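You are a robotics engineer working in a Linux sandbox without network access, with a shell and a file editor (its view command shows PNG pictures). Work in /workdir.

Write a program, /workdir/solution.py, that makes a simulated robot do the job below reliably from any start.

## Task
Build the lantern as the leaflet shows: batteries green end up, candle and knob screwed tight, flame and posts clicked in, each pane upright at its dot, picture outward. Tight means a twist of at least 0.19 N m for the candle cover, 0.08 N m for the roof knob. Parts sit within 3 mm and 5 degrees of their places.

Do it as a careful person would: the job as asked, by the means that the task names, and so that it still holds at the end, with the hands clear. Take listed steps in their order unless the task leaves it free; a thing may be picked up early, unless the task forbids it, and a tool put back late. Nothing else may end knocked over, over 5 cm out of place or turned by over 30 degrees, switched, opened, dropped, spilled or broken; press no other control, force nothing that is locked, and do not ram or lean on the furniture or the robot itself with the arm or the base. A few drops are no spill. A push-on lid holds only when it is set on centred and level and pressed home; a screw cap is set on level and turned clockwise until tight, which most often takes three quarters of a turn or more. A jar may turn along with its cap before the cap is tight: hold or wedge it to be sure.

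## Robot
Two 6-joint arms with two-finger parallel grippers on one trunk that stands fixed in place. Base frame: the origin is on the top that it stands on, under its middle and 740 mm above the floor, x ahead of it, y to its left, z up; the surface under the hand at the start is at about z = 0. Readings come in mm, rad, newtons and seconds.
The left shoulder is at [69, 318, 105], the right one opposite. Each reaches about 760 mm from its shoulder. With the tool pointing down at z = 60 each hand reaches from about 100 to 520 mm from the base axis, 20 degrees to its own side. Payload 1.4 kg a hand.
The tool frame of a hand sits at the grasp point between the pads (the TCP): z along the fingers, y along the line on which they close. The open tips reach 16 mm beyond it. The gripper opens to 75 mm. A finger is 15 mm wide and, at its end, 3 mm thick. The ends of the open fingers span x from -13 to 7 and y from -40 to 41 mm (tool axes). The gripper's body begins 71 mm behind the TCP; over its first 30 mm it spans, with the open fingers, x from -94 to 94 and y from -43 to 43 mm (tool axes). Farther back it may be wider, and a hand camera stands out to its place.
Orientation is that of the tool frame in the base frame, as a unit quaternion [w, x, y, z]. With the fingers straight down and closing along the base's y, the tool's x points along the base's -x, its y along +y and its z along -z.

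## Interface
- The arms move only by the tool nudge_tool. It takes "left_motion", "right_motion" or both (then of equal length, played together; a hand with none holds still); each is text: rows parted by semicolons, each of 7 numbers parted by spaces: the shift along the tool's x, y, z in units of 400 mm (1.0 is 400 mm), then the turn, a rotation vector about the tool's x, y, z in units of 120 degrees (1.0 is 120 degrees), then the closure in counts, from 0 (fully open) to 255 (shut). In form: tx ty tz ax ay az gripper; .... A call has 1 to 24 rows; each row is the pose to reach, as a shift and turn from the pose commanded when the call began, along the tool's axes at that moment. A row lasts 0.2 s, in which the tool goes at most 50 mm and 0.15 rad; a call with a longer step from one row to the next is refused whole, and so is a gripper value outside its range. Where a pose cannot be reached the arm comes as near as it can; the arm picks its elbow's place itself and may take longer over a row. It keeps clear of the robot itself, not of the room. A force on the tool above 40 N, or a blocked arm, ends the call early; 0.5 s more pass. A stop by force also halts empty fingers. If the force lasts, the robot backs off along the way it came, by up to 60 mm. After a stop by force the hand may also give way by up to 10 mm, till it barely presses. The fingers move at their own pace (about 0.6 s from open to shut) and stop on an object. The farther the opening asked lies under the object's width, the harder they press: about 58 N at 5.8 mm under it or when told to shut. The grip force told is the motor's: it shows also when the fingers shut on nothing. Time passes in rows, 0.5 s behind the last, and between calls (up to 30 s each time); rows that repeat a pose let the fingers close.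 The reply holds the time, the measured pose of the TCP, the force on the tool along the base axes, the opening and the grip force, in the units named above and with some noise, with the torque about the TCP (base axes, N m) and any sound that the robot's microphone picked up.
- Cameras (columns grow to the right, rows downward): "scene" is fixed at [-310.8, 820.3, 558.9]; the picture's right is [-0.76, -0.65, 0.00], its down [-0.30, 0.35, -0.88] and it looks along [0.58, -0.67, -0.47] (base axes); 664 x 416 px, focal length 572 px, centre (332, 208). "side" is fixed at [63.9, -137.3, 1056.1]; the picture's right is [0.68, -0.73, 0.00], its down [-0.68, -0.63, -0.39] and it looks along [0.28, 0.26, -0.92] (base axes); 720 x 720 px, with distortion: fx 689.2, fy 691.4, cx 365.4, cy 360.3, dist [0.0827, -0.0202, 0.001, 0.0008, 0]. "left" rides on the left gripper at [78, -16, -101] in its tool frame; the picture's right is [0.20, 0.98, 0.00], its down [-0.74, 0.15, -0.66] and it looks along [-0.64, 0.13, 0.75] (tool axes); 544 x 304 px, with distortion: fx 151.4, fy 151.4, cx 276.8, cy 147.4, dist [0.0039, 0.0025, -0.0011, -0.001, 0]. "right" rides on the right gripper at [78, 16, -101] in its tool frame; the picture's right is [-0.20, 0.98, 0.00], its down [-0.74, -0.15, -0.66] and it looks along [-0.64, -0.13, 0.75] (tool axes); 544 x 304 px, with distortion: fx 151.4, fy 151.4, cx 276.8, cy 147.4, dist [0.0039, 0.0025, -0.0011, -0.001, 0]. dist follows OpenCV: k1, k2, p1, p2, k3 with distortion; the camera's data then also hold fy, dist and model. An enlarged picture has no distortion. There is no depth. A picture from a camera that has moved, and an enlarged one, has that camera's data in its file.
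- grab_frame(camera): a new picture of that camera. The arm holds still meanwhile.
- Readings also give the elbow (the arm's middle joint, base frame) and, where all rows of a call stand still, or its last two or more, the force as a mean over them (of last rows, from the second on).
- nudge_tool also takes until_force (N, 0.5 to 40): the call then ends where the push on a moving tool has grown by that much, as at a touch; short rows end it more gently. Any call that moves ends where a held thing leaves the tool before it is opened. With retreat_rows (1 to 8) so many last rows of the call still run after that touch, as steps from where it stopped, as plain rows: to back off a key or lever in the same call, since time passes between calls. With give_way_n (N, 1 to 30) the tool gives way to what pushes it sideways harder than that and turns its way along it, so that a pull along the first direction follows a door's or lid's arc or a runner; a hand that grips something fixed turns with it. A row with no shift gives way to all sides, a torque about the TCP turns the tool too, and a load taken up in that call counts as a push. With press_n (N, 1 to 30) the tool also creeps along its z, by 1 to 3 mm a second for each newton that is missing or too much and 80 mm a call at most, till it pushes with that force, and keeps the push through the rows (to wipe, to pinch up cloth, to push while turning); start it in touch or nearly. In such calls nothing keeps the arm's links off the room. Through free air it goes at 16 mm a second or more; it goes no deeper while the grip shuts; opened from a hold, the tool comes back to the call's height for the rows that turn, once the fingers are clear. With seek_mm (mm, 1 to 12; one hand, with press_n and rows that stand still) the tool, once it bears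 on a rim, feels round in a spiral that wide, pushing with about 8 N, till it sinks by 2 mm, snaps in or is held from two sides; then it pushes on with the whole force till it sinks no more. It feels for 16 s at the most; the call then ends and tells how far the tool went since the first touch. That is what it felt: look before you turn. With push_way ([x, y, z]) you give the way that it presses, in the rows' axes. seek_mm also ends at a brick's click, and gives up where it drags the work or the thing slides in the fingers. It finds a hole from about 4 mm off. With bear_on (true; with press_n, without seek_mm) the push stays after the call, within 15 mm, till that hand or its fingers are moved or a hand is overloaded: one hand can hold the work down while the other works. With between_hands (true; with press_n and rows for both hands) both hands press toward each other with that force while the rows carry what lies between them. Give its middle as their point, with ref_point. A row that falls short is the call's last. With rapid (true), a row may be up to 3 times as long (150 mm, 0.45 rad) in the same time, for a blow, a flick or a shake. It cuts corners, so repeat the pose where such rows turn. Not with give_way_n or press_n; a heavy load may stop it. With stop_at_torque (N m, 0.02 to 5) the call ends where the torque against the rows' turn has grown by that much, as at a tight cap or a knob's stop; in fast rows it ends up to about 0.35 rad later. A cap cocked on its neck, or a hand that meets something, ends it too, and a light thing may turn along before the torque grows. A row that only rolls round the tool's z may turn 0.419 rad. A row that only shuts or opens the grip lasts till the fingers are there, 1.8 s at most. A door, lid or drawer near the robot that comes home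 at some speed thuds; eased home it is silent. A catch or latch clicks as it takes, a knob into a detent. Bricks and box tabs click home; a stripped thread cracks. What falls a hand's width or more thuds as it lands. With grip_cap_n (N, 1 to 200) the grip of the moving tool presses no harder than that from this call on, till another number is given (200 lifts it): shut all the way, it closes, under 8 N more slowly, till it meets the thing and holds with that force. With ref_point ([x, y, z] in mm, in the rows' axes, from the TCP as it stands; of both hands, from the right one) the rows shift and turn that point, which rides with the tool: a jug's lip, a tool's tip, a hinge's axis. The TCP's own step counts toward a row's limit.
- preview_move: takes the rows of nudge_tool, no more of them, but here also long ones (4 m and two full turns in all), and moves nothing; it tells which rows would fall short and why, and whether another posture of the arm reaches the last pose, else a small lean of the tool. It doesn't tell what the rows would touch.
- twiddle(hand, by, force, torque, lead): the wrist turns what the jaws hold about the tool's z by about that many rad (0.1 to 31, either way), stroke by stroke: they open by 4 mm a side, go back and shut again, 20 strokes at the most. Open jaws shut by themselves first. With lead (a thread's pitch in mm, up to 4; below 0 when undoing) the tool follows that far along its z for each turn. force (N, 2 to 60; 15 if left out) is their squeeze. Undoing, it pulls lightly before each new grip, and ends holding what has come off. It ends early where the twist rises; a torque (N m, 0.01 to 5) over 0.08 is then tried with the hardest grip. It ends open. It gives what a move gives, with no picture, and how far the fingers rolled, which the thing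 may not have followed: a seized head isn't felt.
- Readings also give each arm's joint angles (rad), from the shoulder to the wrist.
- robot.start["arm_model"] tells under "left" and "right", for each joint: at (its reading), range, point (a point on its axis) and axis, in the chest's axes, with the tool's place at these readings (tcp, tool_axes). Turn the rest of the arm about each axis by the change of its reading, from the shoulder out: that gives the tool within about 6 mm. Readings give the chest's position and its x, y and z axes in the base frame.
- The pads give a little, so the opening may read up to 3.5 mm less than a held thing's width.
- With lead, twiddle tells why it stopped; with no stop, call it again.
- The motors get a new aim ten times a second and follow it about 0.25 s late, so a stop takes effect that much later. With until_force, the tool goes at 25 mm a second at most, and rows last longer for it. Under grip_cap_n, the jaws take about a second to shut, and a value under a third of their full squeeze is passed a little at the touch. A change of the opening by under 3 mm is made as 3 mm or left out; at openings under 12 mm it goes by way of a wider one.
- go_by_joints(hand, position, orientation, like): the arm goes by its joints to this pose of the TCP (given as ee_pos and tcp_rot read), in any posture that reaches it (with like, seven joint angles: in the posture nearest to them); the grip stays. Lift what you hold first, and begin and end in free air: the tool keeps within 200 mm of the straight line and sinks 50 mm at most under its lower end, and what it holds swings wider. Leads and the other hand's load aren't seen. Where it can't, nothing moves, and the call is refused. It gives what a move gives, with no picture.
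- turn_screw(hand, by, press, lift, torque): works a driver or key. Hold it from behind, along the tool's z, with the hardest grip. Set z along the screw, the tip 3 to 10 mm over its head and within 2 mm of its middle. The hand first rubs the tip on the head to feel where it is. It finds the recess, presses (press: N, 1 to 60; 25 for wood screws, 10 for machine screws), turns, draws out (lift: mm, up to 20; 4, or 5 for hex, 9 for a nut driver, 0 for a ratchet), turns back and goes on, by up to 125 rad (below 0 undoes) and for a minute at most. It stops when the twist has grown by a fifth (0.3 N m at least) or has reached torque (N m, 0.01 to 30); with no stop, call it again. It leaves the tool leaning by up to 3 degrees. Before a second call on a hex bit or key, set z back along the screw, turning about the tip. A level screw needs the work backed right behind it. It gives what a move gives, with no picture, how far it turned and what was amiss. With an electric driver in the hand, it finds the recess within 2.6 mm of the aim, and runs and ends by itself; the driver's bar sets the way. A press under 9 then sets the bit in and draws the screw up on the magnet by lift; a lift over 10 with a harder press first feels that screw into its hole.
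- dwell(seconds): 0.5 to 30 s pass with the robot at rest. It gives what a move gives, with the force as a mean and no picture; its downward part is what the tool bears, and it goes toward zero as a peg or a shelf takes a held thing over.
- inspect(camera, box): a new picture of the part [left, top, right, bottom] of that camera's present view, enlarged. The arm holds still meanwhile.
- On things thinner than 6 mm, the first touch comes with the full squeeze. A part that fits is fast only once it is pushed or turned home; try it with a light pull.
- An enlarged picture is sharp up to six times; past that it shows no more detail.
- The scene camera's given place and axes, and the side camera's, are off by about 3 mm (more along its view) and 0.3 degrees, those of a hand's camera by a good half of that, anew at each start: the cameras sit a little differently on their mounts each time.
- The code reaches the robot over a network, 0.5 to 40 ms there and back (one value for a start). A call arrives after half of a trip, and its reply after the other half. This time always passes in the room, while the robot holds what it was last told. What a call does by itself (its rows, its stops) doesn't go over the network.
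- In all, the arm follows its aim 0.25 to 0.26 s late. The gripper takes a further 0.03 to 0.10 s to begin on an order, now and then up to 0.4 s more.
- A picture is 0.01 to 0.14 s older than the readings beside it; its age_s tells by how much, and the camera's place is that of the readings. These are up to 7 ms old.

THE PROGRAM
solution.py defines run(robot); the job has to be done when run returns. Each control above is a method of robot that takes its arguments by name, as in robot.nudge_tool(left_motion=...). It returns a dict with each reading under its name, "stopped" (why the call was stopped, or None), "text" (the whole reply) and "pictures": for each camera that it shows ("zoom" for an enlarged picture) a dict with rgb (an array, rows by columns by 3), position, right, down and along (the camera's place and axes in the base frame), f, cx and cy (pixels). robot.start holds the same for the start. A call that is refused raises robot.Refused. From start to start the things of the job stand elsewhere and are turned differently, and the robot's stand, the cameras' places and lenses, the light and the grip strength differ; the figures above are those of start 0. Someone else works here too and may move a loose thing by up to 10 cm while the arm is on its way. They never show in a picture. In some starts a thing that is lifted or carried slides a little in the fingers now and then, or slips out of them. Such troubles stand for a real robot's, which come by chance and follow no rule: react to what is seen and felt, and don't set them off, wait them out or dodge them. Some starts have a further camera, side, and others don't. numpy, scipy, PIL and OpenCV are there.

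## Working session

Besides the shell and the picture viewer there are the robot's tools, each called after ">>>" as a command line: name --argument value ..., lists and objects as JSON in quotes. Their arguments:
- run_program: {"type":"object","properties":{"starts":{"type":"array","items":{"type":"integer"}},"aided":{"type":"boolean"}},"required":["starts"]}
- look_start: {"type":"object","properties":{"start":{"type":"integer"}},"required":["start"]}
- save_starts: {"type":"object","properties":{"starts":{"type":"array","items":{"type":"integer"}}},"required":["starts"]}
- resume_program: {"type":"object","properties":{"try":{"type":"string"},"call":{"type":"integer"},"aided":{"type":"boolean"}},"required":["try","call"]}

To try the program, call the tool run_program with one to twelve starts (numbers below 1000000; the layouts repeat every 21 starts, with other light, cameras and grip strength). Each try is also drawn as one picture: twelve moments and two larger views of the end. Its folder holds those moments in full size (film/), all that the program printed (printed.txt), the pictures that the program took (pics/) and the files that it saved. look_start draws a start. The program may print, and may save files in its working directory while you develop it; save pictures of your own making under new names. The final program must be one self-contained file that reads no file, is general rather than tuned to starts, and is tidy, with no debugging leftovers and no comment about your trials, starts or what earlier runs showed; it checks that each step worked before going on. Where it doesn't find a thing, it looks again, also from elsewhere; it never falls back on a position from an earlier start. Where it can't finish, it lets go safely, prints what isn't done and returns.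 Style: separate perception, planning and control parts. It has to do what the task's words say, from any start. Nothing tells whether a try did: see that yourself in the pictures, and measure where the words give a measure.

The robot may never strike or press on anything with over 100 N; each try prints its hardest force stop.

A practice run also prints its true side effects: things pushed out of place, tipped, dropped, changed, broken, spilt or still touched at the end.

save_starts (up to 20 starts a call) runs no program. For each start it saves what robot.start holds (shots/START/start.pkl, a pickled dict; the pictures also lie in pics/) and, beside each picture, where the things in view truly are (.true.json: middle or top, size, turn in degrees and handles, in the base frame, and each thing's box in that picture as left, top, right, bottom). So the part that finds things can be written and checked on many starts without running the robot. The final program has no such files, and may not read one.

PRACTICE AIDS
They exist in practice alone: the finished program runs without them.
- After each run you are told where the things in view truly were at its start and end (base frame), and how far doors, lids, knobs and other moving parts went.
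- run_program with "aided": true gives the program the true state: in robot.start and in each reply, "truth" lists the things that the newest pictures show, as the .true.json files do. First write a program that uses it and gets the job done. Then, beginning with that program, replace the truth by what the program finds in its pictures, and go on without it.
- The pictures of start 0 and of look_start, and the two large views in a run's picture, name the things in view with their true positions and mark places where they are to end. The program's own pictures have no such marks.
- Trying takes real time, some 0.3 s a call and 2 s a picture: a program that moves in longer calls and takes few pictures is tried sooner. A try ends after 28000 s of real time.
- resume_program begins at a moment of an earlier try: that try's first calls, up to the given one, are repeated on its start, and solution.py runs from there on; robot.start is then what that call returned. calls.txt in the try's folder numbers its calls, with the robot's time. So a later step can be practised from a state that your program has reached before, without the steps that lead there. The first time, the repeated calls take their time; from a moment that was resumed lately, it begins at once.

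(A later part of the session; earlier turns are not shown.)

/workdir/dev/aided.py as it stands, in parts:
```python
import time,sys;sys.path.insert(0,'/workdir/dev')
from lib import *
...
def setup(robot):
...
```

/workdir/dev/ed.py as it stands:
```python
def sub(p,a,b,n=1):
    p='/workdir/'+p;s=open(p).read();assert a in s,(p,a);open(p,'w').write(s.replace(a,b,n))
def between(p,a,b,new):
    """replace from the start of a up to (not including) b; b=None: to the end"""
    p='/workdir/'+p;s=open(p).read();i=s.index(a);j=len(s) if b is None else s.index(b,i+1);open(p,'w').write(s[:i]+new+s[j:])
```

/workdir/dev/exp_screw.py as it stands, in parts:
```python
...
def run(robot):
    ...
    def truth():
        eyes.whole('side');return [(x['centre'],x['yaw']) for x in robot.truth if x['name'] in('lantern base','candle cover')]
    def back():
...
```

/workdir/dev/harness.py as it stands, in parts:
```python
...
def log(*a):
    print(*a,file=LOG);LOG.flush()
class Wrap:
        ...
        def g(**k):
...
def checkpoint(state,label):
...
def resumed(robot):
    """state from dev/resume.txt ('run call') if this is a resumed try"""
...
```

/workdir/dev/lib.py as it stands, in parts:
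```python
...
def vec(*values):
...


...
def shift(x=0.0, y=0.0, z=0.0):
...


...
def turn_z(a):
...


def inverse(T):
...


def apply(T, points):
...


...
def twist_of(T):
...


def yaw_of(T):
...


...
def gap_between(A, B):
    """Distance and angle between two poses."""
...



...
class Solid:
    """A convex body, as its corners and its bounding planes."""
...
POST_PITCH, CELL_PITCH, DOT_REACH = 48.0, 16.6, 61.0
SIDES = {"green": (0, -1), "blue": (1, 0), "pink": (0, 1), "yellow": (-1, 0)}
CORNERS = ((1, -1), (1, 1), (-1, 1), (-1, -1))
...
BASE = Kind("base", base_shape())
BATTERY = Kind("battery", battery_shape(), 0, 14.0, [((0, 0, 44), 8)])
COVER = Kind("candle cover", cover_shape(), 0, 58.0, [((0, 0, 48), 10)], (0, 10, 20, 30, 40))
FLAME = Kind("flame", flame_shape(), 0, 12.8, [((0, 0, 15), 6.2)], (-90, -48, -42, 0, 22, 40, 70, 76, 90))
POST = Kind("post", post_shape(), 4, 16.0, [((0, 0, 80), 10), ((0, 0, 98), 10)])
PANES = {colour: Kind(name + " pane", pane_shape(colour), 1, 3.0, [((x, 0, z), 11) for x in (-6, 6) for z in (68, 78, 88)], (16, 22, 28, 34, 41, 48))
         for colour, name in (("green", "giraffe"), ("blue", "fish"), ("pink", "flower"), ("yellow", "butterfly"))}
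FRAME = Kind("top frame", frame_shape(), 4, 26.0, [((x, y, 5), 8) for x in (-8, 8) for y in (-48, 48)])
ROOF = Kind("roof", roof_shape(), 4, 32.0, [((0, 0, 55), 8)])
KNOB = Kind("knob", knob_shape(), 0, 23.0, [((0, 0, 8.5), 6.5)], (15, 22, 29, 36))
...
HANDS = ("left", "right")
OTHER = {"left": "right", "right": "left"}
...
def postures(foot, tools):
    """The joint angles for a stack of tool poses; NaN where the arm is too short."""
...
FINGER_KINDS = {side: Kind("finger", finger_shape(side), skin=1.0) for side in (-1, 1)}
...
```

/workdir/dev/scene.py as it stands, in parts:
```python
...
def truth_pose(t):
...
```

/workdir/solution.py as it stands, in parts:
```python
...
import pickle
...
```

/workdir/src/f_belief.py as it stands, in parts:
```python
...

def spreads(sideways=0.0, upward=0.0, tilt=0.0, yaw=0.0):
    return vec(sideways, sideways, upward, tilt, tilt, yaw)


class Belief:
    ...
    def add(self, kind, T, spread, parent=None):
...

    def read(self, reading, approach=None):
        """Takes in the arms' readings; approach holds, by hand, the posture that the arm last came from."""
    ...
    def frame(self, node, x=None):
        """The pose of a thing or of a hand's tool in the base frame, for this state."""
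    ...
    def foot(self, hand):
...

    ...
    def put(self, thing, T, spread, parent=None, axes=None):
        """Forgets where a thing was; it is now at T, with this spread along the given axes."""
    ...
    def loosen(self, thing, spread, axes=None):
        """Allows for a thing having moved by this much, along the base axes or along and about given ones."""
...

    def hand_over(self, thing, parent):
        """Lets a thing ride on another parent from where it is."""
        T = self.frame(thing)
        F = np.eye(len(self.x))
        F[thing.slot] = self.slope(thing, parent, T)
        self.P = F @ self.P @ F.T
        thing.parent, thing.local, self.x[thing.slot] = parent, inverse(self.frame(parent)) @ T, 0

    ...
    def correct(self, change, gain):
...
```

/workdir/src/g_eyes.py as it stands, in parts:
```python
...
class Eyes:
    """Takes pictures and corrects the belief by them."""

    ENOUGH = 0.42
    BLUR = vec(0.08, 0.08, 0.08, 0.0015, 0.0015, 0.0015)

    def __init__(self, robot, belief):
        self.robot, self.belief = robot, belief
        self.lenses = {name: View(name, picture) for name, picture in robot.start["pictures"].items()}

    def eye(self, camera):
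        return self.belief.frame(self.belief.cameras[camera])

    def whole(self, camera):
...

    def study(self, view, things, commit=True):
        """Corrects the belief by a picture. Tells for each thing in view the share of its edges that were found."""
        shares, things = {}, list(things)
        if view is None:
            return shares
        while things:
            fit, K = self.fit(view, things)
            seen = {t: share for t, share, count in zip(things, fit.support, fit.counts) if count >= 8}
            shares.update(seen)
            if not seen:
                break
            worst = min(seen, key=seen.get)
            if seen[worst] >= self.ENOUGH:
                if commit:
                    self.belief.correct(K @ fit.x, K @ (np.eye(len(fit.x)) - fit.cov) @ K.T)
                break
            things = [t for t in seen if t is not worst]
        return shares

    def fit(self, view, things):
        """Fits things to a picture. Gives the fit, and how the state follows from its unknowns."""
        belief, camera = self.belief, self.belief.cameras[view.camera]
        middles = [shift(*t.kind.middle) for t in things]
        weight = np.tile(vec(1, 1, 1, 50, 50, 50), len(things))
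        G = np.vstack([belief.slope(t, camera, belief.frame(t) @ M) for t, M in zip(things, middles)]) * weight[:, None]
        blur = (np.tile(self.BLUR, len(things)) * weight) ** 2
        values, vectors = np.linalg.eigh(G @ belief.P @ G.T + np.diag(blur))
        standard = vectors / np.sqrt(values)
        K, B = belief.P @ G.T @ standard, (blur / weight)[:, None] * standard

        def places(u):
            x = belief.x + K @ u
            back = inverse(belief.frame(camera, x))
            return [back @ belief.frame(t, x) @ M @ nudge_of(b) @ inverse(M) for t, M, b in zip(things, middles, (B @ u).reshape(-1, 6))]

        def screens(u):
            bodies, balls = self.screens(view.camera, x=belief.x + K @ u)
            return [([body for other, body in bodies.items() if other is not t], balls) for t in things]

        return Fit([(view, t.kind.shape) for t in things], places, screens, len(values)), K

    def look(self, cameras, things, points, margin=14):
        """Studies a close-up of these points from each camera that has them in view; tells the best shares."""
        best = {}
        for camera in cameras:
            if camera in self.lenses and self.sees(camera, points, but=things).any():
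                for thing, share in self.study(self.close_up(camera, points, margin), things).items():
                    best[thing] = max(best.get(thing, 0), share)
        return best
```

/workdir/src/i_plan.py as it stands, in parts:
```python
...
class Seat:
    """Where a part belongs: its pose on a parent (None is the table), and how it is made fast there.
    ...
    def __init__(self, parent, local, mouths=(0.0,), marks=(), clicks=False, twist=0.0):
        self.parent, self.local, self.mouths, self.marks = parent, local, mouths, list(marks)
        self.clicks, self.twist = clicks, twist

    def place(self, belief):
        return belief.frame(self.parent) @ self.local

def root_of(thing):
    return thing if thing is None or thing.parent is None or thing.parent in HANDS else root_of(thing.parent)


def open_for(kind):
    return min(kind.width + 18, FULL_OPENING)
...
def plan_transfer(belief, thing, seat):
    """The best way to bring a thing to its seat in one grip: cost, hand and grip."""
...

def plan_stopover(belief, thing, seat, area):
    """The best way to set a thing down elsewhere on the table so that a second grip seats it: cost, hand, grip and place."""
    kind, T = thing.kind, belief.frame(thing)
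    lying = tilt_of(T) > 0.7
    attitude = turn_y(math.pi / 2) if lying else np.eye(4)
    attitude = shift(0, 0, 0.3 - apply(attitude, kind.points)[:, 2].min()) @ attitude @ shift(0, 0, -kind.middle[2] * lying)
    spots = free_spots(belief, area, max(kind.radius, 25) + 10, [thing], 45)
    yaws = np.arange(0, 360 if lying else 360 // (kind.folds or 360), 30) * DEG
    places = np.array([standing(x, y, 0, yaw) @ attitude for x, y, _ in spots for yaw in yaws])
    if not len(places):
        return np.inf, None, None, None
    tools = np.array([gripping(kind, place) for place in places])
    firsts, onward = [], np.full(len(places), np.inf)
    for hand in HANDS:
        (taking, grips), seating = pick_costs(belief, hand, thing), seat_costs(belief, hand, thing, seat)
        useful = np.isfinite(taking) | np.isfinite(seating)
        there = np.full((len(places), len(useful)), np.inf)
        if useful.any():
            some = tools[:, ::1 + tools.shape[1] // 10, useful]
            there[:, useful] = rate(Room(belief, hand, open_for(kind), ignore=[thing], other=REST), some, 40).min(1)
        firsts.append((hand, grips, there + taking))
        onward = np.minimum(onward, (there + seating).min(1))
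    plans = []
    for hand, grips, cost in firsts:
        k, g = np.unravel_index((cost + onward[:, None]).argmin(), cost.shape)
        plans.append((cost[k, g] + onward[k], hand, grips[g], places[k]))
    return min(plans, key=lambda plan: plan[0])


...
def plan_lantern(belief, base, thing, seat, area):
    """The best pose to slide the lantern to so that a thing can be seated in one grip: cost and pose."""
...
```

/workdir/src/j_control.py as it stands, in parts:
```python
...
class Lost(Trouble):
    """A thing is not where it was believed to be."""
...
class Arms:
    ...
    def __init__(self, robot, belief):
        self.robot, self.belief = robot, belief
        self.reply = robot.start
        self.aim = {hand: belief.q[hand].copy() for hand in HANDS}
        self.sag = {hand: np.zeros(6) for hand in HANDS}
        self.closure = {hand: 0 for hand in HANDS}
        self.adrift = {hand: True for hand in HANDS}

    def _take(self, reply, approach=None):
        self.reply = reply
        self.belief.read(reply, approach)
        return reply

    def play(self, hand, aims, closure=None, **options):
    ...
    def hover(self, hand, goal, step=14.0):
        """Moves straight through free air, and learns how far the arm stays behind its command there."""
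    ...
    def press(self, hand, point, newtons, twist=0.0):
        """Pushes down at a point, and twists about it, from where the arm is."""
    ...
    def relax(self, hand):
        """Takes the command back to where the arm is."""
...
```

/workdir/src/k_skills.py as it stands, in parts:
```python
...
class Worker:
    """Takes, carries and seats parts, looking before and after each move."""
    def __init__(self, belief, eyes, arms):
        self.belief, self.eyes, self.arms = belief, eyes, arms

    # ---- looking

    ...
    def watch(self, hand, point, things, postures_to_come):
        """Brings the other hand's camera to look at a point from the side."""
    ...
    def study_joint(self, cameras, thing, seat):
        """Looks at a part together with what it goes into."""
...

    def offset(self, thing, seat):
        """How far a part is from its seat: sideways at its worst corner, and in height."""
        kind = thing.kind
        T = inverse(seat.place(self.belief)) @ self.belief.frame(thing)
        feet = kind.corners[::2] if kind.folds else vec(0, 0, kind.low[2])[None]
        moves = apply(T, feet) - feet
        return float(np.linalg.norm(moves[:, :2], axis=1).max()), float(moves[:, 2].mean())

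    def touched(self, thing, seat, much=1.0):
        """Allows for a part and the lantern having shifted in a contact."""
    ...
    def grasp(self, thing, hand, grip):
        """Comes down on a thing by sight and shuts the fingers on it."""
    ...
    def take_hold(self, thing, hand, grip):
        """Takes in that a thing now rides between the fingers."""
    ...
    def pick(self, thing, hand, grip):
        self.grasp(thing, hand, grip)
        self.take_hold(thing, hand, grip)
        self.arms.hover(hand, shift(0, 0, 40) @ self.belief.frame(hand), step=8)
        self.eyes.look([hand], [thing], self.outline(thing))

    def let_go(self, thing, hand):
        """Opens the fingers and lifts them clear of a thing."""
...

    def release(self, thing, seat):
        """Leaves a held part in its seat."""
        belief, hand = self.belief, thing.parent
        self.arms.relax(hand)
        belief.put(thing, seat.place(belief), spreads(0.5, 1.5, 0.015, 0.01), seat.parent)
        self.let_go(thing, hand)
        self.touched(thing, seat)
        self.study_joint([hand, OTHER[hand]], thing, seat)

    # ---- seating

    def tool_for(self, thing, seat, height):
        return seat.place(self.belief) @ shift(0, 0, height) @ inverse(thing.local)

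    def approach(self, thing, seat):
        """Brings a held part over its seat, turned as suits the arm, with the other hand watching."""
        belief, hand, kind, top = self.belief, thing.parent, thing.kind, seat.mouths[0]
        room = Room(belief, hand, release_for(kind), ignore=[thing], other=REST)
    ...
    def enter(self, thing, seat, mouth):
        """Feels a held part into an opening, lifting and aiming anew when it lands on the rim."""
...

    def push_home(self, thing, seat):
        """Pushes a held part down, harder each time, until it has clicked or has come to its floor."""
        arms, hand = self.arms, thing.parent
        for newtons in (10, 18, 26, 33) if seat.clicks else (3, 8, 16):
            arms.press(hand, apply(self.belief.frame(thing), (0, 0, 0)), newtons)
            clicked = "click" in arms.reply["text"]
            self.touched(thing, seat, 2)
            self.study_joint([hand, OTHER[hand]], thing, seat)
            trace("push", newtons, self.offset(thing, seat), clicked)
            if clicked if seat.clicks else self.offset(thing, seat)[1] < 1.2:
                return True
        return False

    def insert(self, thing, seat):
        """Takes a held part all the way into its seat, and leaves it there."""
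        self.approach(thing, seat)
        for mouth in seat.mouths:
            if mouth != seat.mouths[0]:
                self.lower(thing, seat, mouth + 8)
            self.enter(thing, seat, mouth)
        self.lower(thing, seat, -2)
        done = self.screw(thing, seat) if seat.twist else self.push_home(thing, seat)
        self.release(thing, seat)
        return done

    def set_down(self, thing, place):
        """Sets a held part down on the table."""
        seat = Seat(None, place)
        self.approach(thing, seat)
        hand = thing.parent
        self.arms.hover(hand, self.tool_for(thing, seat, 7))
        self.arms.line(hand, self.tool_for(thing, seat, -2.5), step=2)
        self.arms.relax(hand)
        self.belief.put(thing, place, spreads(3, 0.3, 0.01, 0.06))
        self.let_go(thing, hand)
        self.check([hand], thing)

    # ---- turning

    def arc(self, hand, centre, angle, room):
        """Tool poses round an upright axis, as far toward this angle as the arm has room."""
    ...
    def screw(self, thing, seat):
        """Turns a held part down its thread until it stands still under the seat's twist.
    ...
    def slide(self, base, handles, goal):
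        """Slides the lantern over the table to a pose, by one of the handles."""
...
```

```bash
cd /workdir && cat dev/ed.py && cat > /tmp/e1.py <<'EOF'
import sys;sys.path.insert(0,'/workdir/dev')
from ed import *
# ---- belief: root_of, jolt
sub('src/i_plan.py','''def root_of(thing):
    return thing if thing is None or thing.parent is None or thing.parent in HANDS else root_of(thing.parent)


''','')
sub('src/f_belief.py','''def spreads(sideways''','''def root_of(thing):
    return thing if thing is None or thing.parent is None or thing.parent in HANDS else root_of(thing.parent)


def spreads(sideways''')
sub('src/f_belief.py','''    def hand_over(self''','''    def jolt(self, thing, much=1.0):
        """Allows for a thing having slid in the fingers, or with all that it is part of over the table."""
        root = root_of(thing)
        if root.parent in HANDS:
            self.loosen(root, much * vec(4, 0.5, 4, 0.04, 0.16, 0.03), self.frame(root.parent) @ shift(0, 0, 6))
        else:
            self.loosen(root, much * spreads(6, 0, 0, 0.1))

    def hand_over(self''')
between('src/g_eyes.py','    def study(self','    def fit(self','''    def study(self, view, things):
        """Corrects the belief by a picture. Tells for each thing in view the share of its edges that were found."""
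        shares, things, tried = {}, list(things), set()
        if view is None:
            return shares
        fit, K = self.fit(view, things)
        while True:
            seen = {t: share for t, share, count in zip(things, fit.support, fit.counts) if count >= 8}
            shares.update(seen)
            if not seen:
                return shares
            worst = min(seen, key=seen.get)
            if seen[worst] < self.GOOD and worst.kind not in FINGER_KINDS.values() and root_of(worst) not in tried:
                tried.add(root_of(worst))
                fit, K = self.second_opinion(view, things, worst, fit, K)
            elif seen[worst] >= self.ENOUGH:
                self.belief.correct(K @ fit.x, K @ (np.eye(len(fit.x)) - fit.cov) @ K.T)
                return shares
            elif len(seen) > 1:
                things = [t for t in seen if t is not worst]
                fit, K = self.fit(view, things)
            else:
                return shares

    def second_opinion(self, view, things, suspect, fit, K):
        """Fits again as if one thing had been jolted, and keeps that if it explains much more."""
        before, k = self.belief.P.copy(), things.index(suspect)
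        self.belief.jolt(suspect)
        other, other_K = self.fit(view, things)
        gain = np.dot(other.support, other.counts) - np.dot(fit.support, fit.counts)
        if other.support[k] > max(fit.support[k] + 0.14, 0.58) and gain > 7:
            trace("jolted", suspect.kind.name, fit.support[k], other.support[k])
            return other, other_K
        self.belief.P = before
        return fit, K

''')
sub('src/g_eyes.py','    ENOUGH = 0.42\n','    ENOUGH, GOOD = 0.42, 0.7\n')
sub('src/g_eyes.py','''        for camera in cameras:
            if camera in self.lenses and''','''        for camera in cameras:
            if camera in self.lenses and''')
sub('src/j_control.py','''        self.belief.read(reply, approach)
''','''        self.belief.read(reply, approach)
        self.clicks += any(sound in reply["text"].partition("heard")[2] for sound in ("snap", "click"))
''')
sub('src/j_control.py','''        self.reply = robot.start
''','''        self.reply, self.clicks = robot.start, 0
''')
sub('src/i_plan.py','''        self.clicks, self.twist = clicks, twist
''','''        self.clicks, self.twist = clicks, twist
        self.occupant, self.fast = None, False
''')
p='src/k_skills.py'
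between(p,'    def release(self','    # ---- seating','''    def release(self, thing, seat):
        """Leaves a held part in its seat, and looks how it sits there."""
        belief, hand = self.belief, thing.parent
        self.arms.relax(hand)
        held_at = inverse(seat.place(belief)) @ belief.frame(thing)
        belief.put(thing, seat.place(belief) @ shift(0, 0, max(held_at[2, 3], 0)), spreads(0.6, 3, 0.02, 0.015), seat.parent)
        seat.occupant = thing
        self.let_go(thing, hand)
        self.touched(thing, seat)
        self.confirm([hand, OTHER[hand]], thing, seat)

''')
between(p,'    def offset(self','    def offset(self','''    def confirm(self, cameras, thing, seat, shares=None):
        """Studies a joint, and makes sure that both of its sides were seen."""
        shares = dict(shares or {})
        for some in (cameras, ["scene", "side"]):
            for seen, share in self.study_joint(some, thing, seat).items():
                shares[seen] = max(share, shares.get(seen, 0))
            missing = [] if shares.get(thing, 0) >= Eyes.ENOUGH else [thing]
            if seat.marks and max(shares.get(mark, 0) for mark in seat.marks) < Eyes.ENOUGH:
                missing.insert(0, root_of(seat.parent))
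            if not missing:
                return
        raise Lost(missing[0])

''') if False else None
sub(p,'    def offset(self','''    def confirm(self, cameras, thing, seat, shares=()):
        """Studies a joint, and makes sure that both of its sides have been seen."""
        shares = dict(shares)
        for some in (cameras, ["scene", "side"]):
            for seen, share in self.study_joint(some, thing, seat).items():
                shares[seen] = max(share, shares.get(seen, 0))
            missing = [] if shares.get(thing, 0) >= Eyes.ENOUGH else [thing]
            if seat.marks and max(shares.get(mark, 0) for mark in seat.marks) < Eyes.ENOUGH:
                missing.insert(0, root_of(seat.parent))
            if not missing:
                return
        raise Lost(missing[0])

    def offset(self''')
sub(p,'''        self.touched(thing, seat)
        self.study_joint([hand], thing, seat)
        if seat.marks:
            lower = postures(room.foot, np.array([self.tool_for(thing, seat, z) for z in (0, top / 2)]))
            self.watch(hand, apply(seat.place(belief), (0, 0, top + kind.low[2])), [thing, seat.parent], lower)
            self.study_joint([OTHER[hand], "scene"], thing, seat)
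''','''        self.touched(thing, seat, 2)
        shares = self.study_joint([hand], thing, seat)
        if seat.marks:
            lower = postures(room.foot, np.array([self.tool_for(thing, seat, z) for z in (0, top / 2)]))
            self.watch(hand, apply(seat.place(belief), (0, 0, top + kind.low[2])), [thing, seat.parent], lower)
            self.confirm([OTHER[hand]], thing, seat, shares)
''')
between(p,'    def push_home(self','    def set_down(self','''    def push_home(self, thing, seat):
        """Pushes a held part down, harder each time, until it has clicked or has come to its floor."""
        arms, hand = self.arms, thing.parent
        for newtons in (12, 20, 27, 33) if seat.clicks else (3, 8, 16):
            stopped = arms.press(hand, apply(self.belief.frame(thing), (0, 0, 0)), newtons)
            arms.relax(hand)
            self.touched(thing, seat, 2)
            self.study_joint([hand, OTHER[hand]], thing, seat)
            height, clicked = self.offset(thing, seat)[1], arms.clicks > self.clicks_before
            trace("push", newtons, self.offset(thing, seat), clicked)
            if height < 1.5 and (clicked or not seat.clicks) or height < 0.5 and newtons > 30:
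                return True
            if stopped:
                break
        return False

    def fasten(self, thing, seat):
        """Pushes or screws home a held part that is in its seat, and lets go of it."""
        seat.fast = False
        try:
            seat.fast = self.screw(thing, seat) if seat.twist else self.push_home(thing, seat)
        finally:
            if thing.parent in HANDS:
                self.release(thing, seat)

    def insert(self, thing, seat):
        """Takes a held part all the way into its seat, and leaves it there."""
        self.approach(thing, seat)
        self.clicks_before = self.arms.clicks
        for mouth in seat.mouths:
            if mouth != seat.mouths[0]:
                self.lower(thing, seat, mouth + 8)
            self.enter(thing, seat, mouth)
        self.lower(thing, seat, -2)
        self.fasten(thing, seat)

    def refit(self, thing, seat, hand, grip):
        """Takes hold again of a part that is in its seat but not home, and fastens it."""
        belief = self.belief
        T = belief.frame(thing)
        lower = postures(belief.foot(hand), np.array([shift(0, 0, z) @ T @ grip for z in (0, 40)]))
        self.grasp(thing, hand, grip)
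        self.take_hold(thing, hand, grip)
        seat.local = seat.local @ turn_z(yaw_of(inverse(seat.place(belief)) @ belief.frame(thing)) * (thing.kind.folds == 0))
        self.clicks_before = self.arms.clicks
        try:
            self.watch(hand, T[:3, 3], [thing, seat.parent], lower)
        finally:
            self.fasten(thing, seat)

''')
sub(p,'''        self.belief, self.eyes, self.arms = belief, eyes, arms
''','''        self.belief, self.eyes, self.arms = belief, eyes, arms
        self.clicks_before = 0
''')
sub(p,'''        self.arms.hover(hand, shift(0, 0, 40) @ self.belief.frame(hand), step=8)
''','''        self.arms.hover(hand, shift(0, 0, 40) @ self.belief.frame(hand), step=8)
        self.belief.jolt(thing, 0.3)
''')
EOF
python3 /tmp/e1.py && dev/build.sh && cat > dev/exp_job.py <<'EOF'
import sys;sys.path.insert(0,'/workdir/dev')
from aided import *
def resync(robot,b,eyes,base):
    eyes.whole('scene');t=next(t for t in robot.truth if t['name']=='lantern base');T=scene.truth_pose(t)[1];d,a=gap_between(T,b.frame(base))
    if d>6 or a>.06: log('RESYNC',d,a);b.put(base,T,spreads(4,.1,.002,.03))
def run(robot):
    robot=harness.Wrap(robot);harness.SAVE['views']=True
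    st=harness.resumed(robot)
    if st is None:
        st=setup(robot);checkpoint(st,'setup')
    b,eyes,arms,th=st;base=th[BASE][0];w=Worker(b,eyes,arms);resync(robot,b,eyes,base)
    if not hasattr(arms,'sag'): arms.sag={h:np.zeros(6) for h in HANDS}
    arms.clicks=0
    for t in b.things:
        if t.kind.name.endswith('pane'): t.kind=next(k for k in PANES.values() if k.name==t.kind.name)
    if 'area' not in th:
        P=np.array([b.frame(t)[:3,3] for t in b.things]);th['area']=Solid(np.vstack([P*vec(1,1,0)+vec(0,0,z) for z in(-9,9)]))
    area=th['area'];posts=th[POST];cover=th[COVER][0];frame=th[FRAME][0];roof=th[ROOF][0]
    def fit(things,seat):
        things=[t for t in things if t.parent is None]
        for _ in range(4):
            t0=time.process_time()
            (c,h,g),t=min(((plan_transfer(b,t,seat),t) for t in things),key=lambda p:p[0][0]);log('plan',t.kind.name,c,h,np.degrees(math.acos(-g[2,2])),g[:3,3])
            if c>2.5:
                handles=[p for p in posts if p.parent is base] or [p for p in [cover] if p.parent is base]
                L=plan_lantern(b,base,t,seat,area) if handles else (np.inf,)
                S=plan_stopover(b,t,seat,area) if t.kind is not POST and t.kind not in PANES.values() else (np.inf,)
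                log('lantern',L[0],'stopover',S[0],'cpu',time.process_time()-t0)
                if L[0]<min(c,S[0]+1): log(L[1]);w.slide(base,handles,L[1]);checkpoint(st,'slid');continue
                if S[0]+1<c: log(S[1:]);w.pick(t,S[1],S[2]);w.set_down(t,S[3]);checkpoint(st,'stopover');continue
            assert np.isfinite(c)
            w.pick(t,h,g);log('inhand',twist_of(t.local@g))
            w.insert(t,seat);log('DONE',t.kind.name,seat.fast,w.offset(t,seat));assert seat.fast
            b.put(t,seat.place(b),spreads(.25,.25,.004,.004),seat.parent);th['n']=th.get('n',0)+1;checkpoint(st,t.kind.name);return
    steps=[(th[BATTERY],Seat(base,shift(x*CELL_PITCH,0,24),(14,),[base])) for x in(0,-1,1)]
    steps+=[([cover],Seat(base,shift(0,0,24),(51,14),[base],twist=.38)),(th[FLAME],Seat(cover,shift(0,0,55),(7,),[cover,base],clicks=True))]
    steps+=[(posts,Seat(base,shift(48*x,48*y,24),(12,),[base],clicks=True)) for x,y in CORNERS]
    steps+=[(th[PANES[c]],Seat(base,turn_z(k*math.pi/2)@shift(0,-48,24),(110,),[base]+posts)) for k,c in enumerate(SIDES)]
    steps+=[([frame],Seat(base,shift(0,0,134),(7,),[base]+posts)),([roof],Seat(frame,shift(0,0,2.6),(6,),[frame,base])),(th[KNOB],Seat(roof,shift(0,0,61),(9,),[roof],twist=.16))]
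    for things,seat in steps[th.get('n',0):10]: fit(things,seat)
EOF
cp dev/exp_job.py solution.py; echo "021_start0 328" > dev/resume.txt
```

```text
def sub(p,a,b,n=1):
    p='/workdir/'+p;s=open(p).read();assert a in s,(p,a);open(p,'w').write(s.replace(a,b,n))
def between(p,a,b,new):
    """replace from the start of a up to (not including) b; b=None: to the end"""
    p='/workdir/'+p;s=open(p).read();i=s.index(a);j=len(s) if b is None else s.index(b,i+1);open(p,'w').write(s[:i]+new+s[j:])
```

>>> resume_program --try "021_start0" --call 328 --aided true

```text
start 0: the program ran to its end; ended at 491 s after 218 calls; force stops 0; side effects: none; picture: runs/025_start0/film.png
truly, at the start (base frame, mm): lantern base middle [221.0, 150.0, 19.0], turned -102.0 degrees; battery middle [282.0, -222.0, 25.0], turned -90.0 degrees; battery middle [339.0, 188.0, 25.0], turned -105.0 degrees; battery middle [167.0, 41.0, 25.0], turned -52.0 degrees; giraffe pane middle [173.0, 376.0, 60.0], turned -118.0 degrees; fish pane middle [304.0, 443.0, 60.0], turned -118.0 degrees; flower pane middle [234.0, 480.0, 60.0], turned -118.0 degrees; butterfly pane middle [248.0, 337.0, 60.0], turned -118.0 degrees; top frame middle [469.0, -102.0, 22.0], turned -74.0 degrees; lantern roof middle [475.0, 148.0, 35.0], turned -83.0 degrees; candle cover middle [103.0, -57.0, 31.0], turned -174.0 degrees; flame tip middle [330.0, -76.0, 6.0], turned 18.0 degrees; lantern post middle [463.0, 445.0, 71.0], turned -114.0 degrees; lantern post middle [443.0, 397.0, 71.0], turned -114.0 degrees; lantern post middle [422.0, 350.0, 71.0], turned -114.0 degrees; lantern post middle [401.0, 302.0, 71.0], turned -114.0 degrees
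truly, at the end (base frame, mm): lantern base middle [222.0, 154.0, 19.0], turned 149.0 degrees; giraffe pane middle [247.0, 195.0, 79.0], turned 149.0 degrees; fish pane middle [304.0, 443.0, 60.0], turned -118.0 degrees; flower pane middle [234.0, 480.0, 60.0], turned -118.0 degrees; butterfly pane middle [248.0, 337.0, 60.0], turned -118.0 degrees; top frame middle [469.0, -102.0, 22.0], turned -74.0 degrees; lantern roof middle [475.0, 148.0, 35.0], turned -83.0 degrees; candle cover middle [222.0, 154.0, 56.0], turned -86.0 degrees; flame tip middle [222.0, 154.0, 97.0], turned 71.0 degrees; lantern post middle [288.0, 170.0, 77.0], turned 60.0 degrees; lantern post middle [239.0, 88.0, 77.0], turned 149.0 degrees; lantern post middle [157.0, 137.0, 77.0], turned 148.0 degrees; lantern post middle [206.0, 219.0, 77.0], turned 149.0 degrees; roof knob middle [318.0, -141.0, 12.0], turned 70.0 degrees; cell block middle [262.0, -85.0, 9.0], turned -90.0 degrees; pane rack middle [239.0, 410.0, 9.0], turned -118.0 degrees
```

```bash
cd /workdir; dev/lt; dev/lg 200 | grep -E "heard|STOP|reach"
```

```text
RESUMED 021_start0 328
RESYNC 0.7026175871822697 0.5784705745931418
plan post 0.12066245518554128 left 11.999999999999988 [ 0. -3.74 101.15]
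inhand [ 1.41 0.2 -1.79 0.01 -0.02 -0. ]
 aim [ 1.07 17.75] aim [ 0.56 14.78] down [ 0.52 -3.92] push 12 [0.13 0.71] True
DONE post True (0.06575167393227635, 0.24655331284026705)
=== CP 364 t326 real88 cpu1 post
plan post 0.14716517179493466 left 21.999999999999996 [ -0. -4.23 100.46]
inhand [-0.87 0.09 -1.91 0.01 -0.02 -0. ]
 aim [ 0.42 19.75] aim [ 0.31 16.09] down [ 0.59 -4.56] push 12 [0.3 0.48] True
DONE post True (0.3758459301079112, 0.34226269614802884)
=== CP 399 t354 real126 cpu2 post
plan post 0.1360298332333554 left 21.999999999999996 [ 0. -4.23 100.46]
inhand [ 0.68 0.1 -1.83 0. -0.03 -0. ]
 aim [ 1.41 19.01] aim [ 0.96 15.95] down [ 0.08 -4.22] push 12 [0.14 1.53] False push 20 [0.23 0.45] True
DONE post True (0.06636031733646865, 0.13265801972484947)
=== CP 438 t387 real169 cpu3 post
plan post 0.259304236457982 left 32.0 [ 4.59 0. 99.68]
inhand [-0.85 0.1 -1.66 0.01 -0.02 -0. ]
 aim [ 1.48 19.74] aim [ 0.96 16.24] down [ 0.37 -2.67] down [ 0.31 -7.26] push 12 [0.69 1.13] False push 20 [0.51 1.05] False push 27 [0.38 0.15] True
DONE post True (0.08650423301974453, 0.43244150474123)
=== CP 485 t432 real237 cpu4 post
plan giraffe pane inf left 15.999999999999995 [-10.24 0. 68.29]
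lantern 1.2291218021440735 stopover inf cpu 0.1901153639999995
[[ -0.84 -0.54 0. 223.11]
 [ 0.54 -0.84 0. 153. ]
 [ 0. 0. 1. 0. ]
 [ 0. 0. 0. 1. ]]
 slid [1.26 0.04]
=== CP 502 t453 real264 cpu5 slid
plan giraffe pane 0.19357397202413346 left 27.999999999999996 [-1.79 -0. 87.4 ]
inhand [-0.51 0. 1.29 0. -0.01 0. ]
 aim [ 2.47 115.56] aim [ 0.85 113.38] down [ 1.15 -4.02] lower [ 0.55 77.89] lower [ 0.43 49.74] lower [ 1.23 21.81] push 3 [0.49 0.06] False
DONE giraffe pane True (0.4875498976211335, -0.36153795276381334)
=== CP 546 t491 real318 cpu7 giraffe pane

 c356 t322.0 left rows5 pos [163.1, 114.5, 124.3] F [-0.1, 2.3, 10.0] M [-0.2, -0.21, -0.01] w 15.2 58.2 heard: snap
 c391 t350.0 left rows7 pos [252.9, 85.7, 123.0] F [0.6, 0.0, 11.0] M [0.0, 0.23, -0.06] w 15.2 58.2 heard: snap
 c430 t382.5 left rows9 pos [284.0, 177.9, 121.7] F [-0.1, 1.2, 17.7] M [-0.23, -0.22, -0.04] w 15.2 57.5 heard: snap
 c476 t427.3 left rows14 pos [188.0, 209.6, 119.0] F [3.7, -0.2, 20.6] M [0.28, 0.14, 0.03] w 15.2 58.2 left hand out of reach, approached as far as the arm can: row 13 (row 13: the arm would meet the
```

View /workdir/runs/025_start0/film.png

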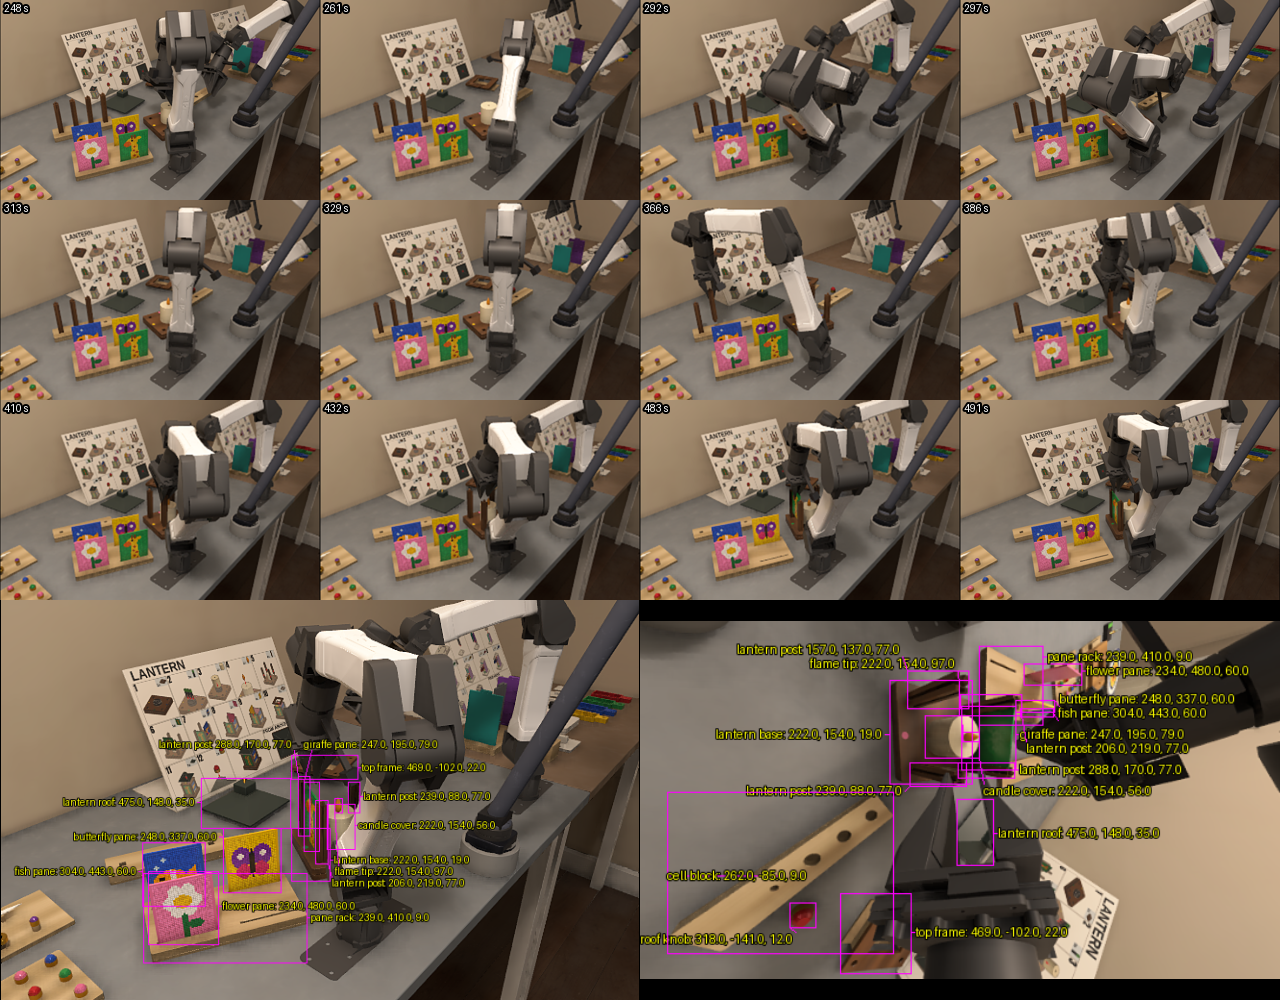

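```bash
cd /workdir && sed -i "s/steps\[th.get('n',0):10\]/steps[th.get('n',0):]/" dev/exp_job.py && cp dev/exp_job.py solution.py; echo "025_start0 546" > dev/resume.txt
```

```text
(no output)
```

>>> resume_program --try "025_start0" --call 546 --aided true

```text
start 0: the program crashed; ended at 787 s after 378 calls; force stops 0; side effects: lantern knob is still touched; picture: runs/026_start0/film.png
truly, at the start (base frame, mm): lantern base middle [221.0, 150.0, 19.0], turned -102.0 degrees; battery middle [282.0, -222.0, 25.0], turned -90.0 degrees; battery middle [339.0, 188.0, 25.0], turned -105.0 degrees; battery middle [167.0, 41.0, 25.0], turned -52.0 degrees; giraffe pane middle [173.0, 376.0, 60.0], turned -118.0 degrees; fish pane middle [304.0, 443.0, 60.0], turned -118.0 degrees; flower pane middle [234.0, 480.0, 60.0], turned -118.0 degrees; butterfly pane middle [248.0, 337.0, 60.0], turned -118.0 degrees; top frame middle [469.0, -102.0, 22.0], turned -74.0 degrees; lantern roof middle [475.0, 148.0, 35.0], turned -83.0 degrees; candle cover middle [103.0, -57.0, 31.0], turned -174.0 degrees; flame tip middle [330.0, -76.0, 6.0], turned 18.0 degrees; lantern post middle [463.0, 445.0, 71.0], turned -114.0 degrees; lantern post middle [443.0, 397.0, 71.0], turned -114.0 degrees; lantern post middle [422.0, 350.0, 71.0], turned -114.0 degrees; lantern post middle [401.0, 302.0, 71.0], turned -114.0 degrees
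truly, at the end (base frame, mm): lantern base middle [256.0, 154.0, 19.0], turned -115.0 degrees; giraffe pane middle [211.0, 174.0, 79.0], turned -115.0 degrees; fish pane middle [236.0, 110.0, 79.0], turned -25.0 degrees; flower pane middle [299.0, 133.0, 79.0], turned 65.0 degrees; butterfly pane middle [276.0, 197.0, 79.0], turned 155.0 degrees; top frame middle [256.0, 154.0, 138.0], turned -25.0 degrees; lantern roof middle [264.0, 158.0, 177.0], turned -101.0 degrees; candle cover middle [256.0, 154.0, 56.0], turned 10.0 degrees; flame tip middle [256.0, 154.0, 97.0], turned 167.0 degrees; lantern post middle [232.0, 217.0, 77.0], turned 155.0 degrees; lantern post middle [319.0, 177.0, 77.0], turned -115.0 degrees; lantern post middle [279.0, 90.0, 77.0], turned -116.0 degrees; lantern post middle [192.0, 130.0, 77.0], turned -115.0 degrees; roof knob middle [264.0, 158.0, 221.0], turned 87.0 degrees; cell block middle [262.0, -85.0, 9.0], turned -90.0 degrees; pane rack middle [239.0, 410.0, 9.0], turned -118.0 degrees
Traceback (most recent call last):
  File "solution.py", line 40, in run
    for things,seat in steps[th.get('n',0):]: fit(things,seat)
                                              ~~~^^^^^^^^^^^^^
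  File "solution.py", line 33, in fit
    w.insert(t,seat);log('DONE',t.kind.name,seat.fast,w.offset(t,seat));assert seat.fast
    ~~~~~~~~^^^^^^^^
  File "/workdir/dev/lib.py", line 1938, in insert
    self.enter(thing, seat, mouth)
    ~~~~~~~~~~^^^^^^^^^^^^^^^^^^^^
  File "/workdir/dev/lib.py", line 1892, in enter
    raise Trouble(f"the {thing.kind.name} does not go in")
lib.Trouble: the knob does not go in
```

```bash
cd /workdir; dev/lt "" 200 | cut -c1-1200; dev/lg 200 | grep -E "heard|STOP|reach"
```

```text
RESUMED 025_start0 546
plan fish pane inf left 15.999999999999995 [-10.24 0. 68.29]
lantern 1.0896904375071463 stopover inf cpu 0.19909318600000003
[[ 0.51 -0.86 0. 223.11]
 [ 0.86 0.51 0. 153. ]
 [ 0. 0. 1. 0. ]
 [ 0. 0. 0. 1. ]]
 slid [0.56 0.03]
=== CP 563 t508 real266 cpu1 slid
plan fish pane 0.20197296673871873 left 27.999999999999996 [-1.79 0. 87.4 ]
inhand [-2.18 -0. -1.32 -0. -0.03 0. ]
 aim [ 0.81 115.98] aim [ 0.38 113.07] down [ 0.86 -3.8 ] lower [ 0.59 79.03] lower [ 0.56 52.04] lower [ 0.29 25.09] push 3 [ 0.79 -0.09] False
DONE fish pane True (0.1613380085445031, -0.44245711296193513)
=== CP 607 t545 real321 cpu3 fish pane
plan flower pane inf left 15.999999999999995 [-10.24 0. 68.29]
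lantern 1.065818905287197 stopover inf cpu 0.20967396100000002
[[ 0.88 0.48 0. 223.11]
 [ -0.48 0.88 0. 153. ]
 [ 0. 0. 1. 0. ]
 [ 0. 0. 0. 1. ]]
 slid [2.77 0.04]
=== CP 623 t563 real347 cpu4 slid
plan flower pane 0.17233440596669442 left 27.999999999999996 [-1.79 0. 87.4 ]
inhand [ 1.06 -0. 0.42 0. 0.01 -0. ]
 aim [ 0.82 117.06] aim [ 1.41 114.09] down [ 0.49 -4.06] lower [ 0.53 76.98] lower [ 1.03 48.52] lower [ 0.69 19.67] push 3 [ 0.44 -0.27] False
DONE flower pane True (0.13659770552825048, -0.235246656796538)
=== CP 667 t600 real403 cpu6 flower pane
plan butterfly pane inf left 15.999999999999995 [-10.24 0. 68.29]
lantern 2.5388875595846043 stopover inf cpu 0.12463677800000017
[[ -0.45 0.89 0. 253.11]
 [ -0.89 -0.45 0. 153. ]
 [ 0. 0. 1. 0. ]
 [ 0. 0. 0. 1. ]]
 slid [1.96 0.04]
=== CP 683 t618 real430 cpu6 slid
plan butterfly pane 1.5327681872679375 left 21.999999999999996 [10.25 -0. 87.84]
inhand [ 0.3 0. -0.55 0. -0.02 -0. ]
 aim [ 0.5 115.49] aim [ 0.78 113.79] down [ 1.14 -4.54] lower [ 1.27 77.19] lower [ 1.24 49.07] lower [ 0.22 20.84] push 3 [0.89 0.42] False
DONE butterfly pane True (0.1273674545322608, -0.4013423742429365)
=== CP 727 t655 real488 cpu8 butterfly pane
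plan top frame 0.13523751554088398 right 32.00000000000005 [48. 2.55 11.84]
inhand [ 0.8 -0.01 0.02 -0. 0.01 0. ]
 aim [1.46 9.96] aim [0.59 9.98] down [ 0.95 -3.51] push 3 [0.74 0.51] False
DONE top frame True (0.5225390987377959, 0.0583646828787901)
=== CP 762 t682 real525 cpu10 top frame
plan roof 0.43716712381811057 left 22.000000000000014 [ 0. -4.18 62.68]
inhand [-0.42 -0.18 2.22 -0.01 0.01 0. ]
 aim [ 1.57 10.2 ] aim [1.69 8.26] down [ 1.23 -4.55] push 3 [1.65 0.93] False
DONE roof True (1.1771784908647174, -0.4279871948069637)
=== CP 797 t711 real566 cpu11 roof
plan knob 4.313626537977382 left 29.00000000000007 [-2.77 4.79 19.51]
lantern 4.813626537977382 stopover 8.015290225621467 cpu 1.7351705769999999
inhand [ 1.59 0.03 1.4 -0. 0. 0. ]
 aim [ 1.55 16.68] aim [ 0.76 13.89] down [ 0.71 -2.14] down [ 0.63 -2. ]
 jolted roof 0.16417910447761194 0.6666666666666666
 aim [ 8.88 10.51] aim [ 3.58 13.7 ] down [2.17 4.61] aim [ 1.9 14.59] aim [ 0.31 14.28] down [0.49 4.43] down [0.45 4.3 ] aim [ 1.49 14.17] aim [ 4.19 12.58] down [2.25 3.62] aim [ 1.73 13.4 ] aim [ 1.67 13.42] down [3.65 3.25] aim [ 1.9 13.55]
 jolted knob 0.6774193548387096 0.9375
 aim [ 2.41 13.28] down [1.26 4. ] down [1.92 3.92] aim [ 1.07 13.97] aim [ 1.04 13.95] down [0.42 4.04] down [1.97 4.15] aim [ 1.1 13.85] aim [ 0.33 13.72] down [0.37 4.04] down [0.69 3.97] aim [ 0.97 13.8 ] aim [ 0.07 13.57] down [0.67 4.04] down [1.42 4.05] aim [ 1.34 14.35] aim [ 0.93 14. ]
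 jolted knob 0.6129032258064516 0.84375
 down [0.46 3.78] down [2.17 3.95]
```

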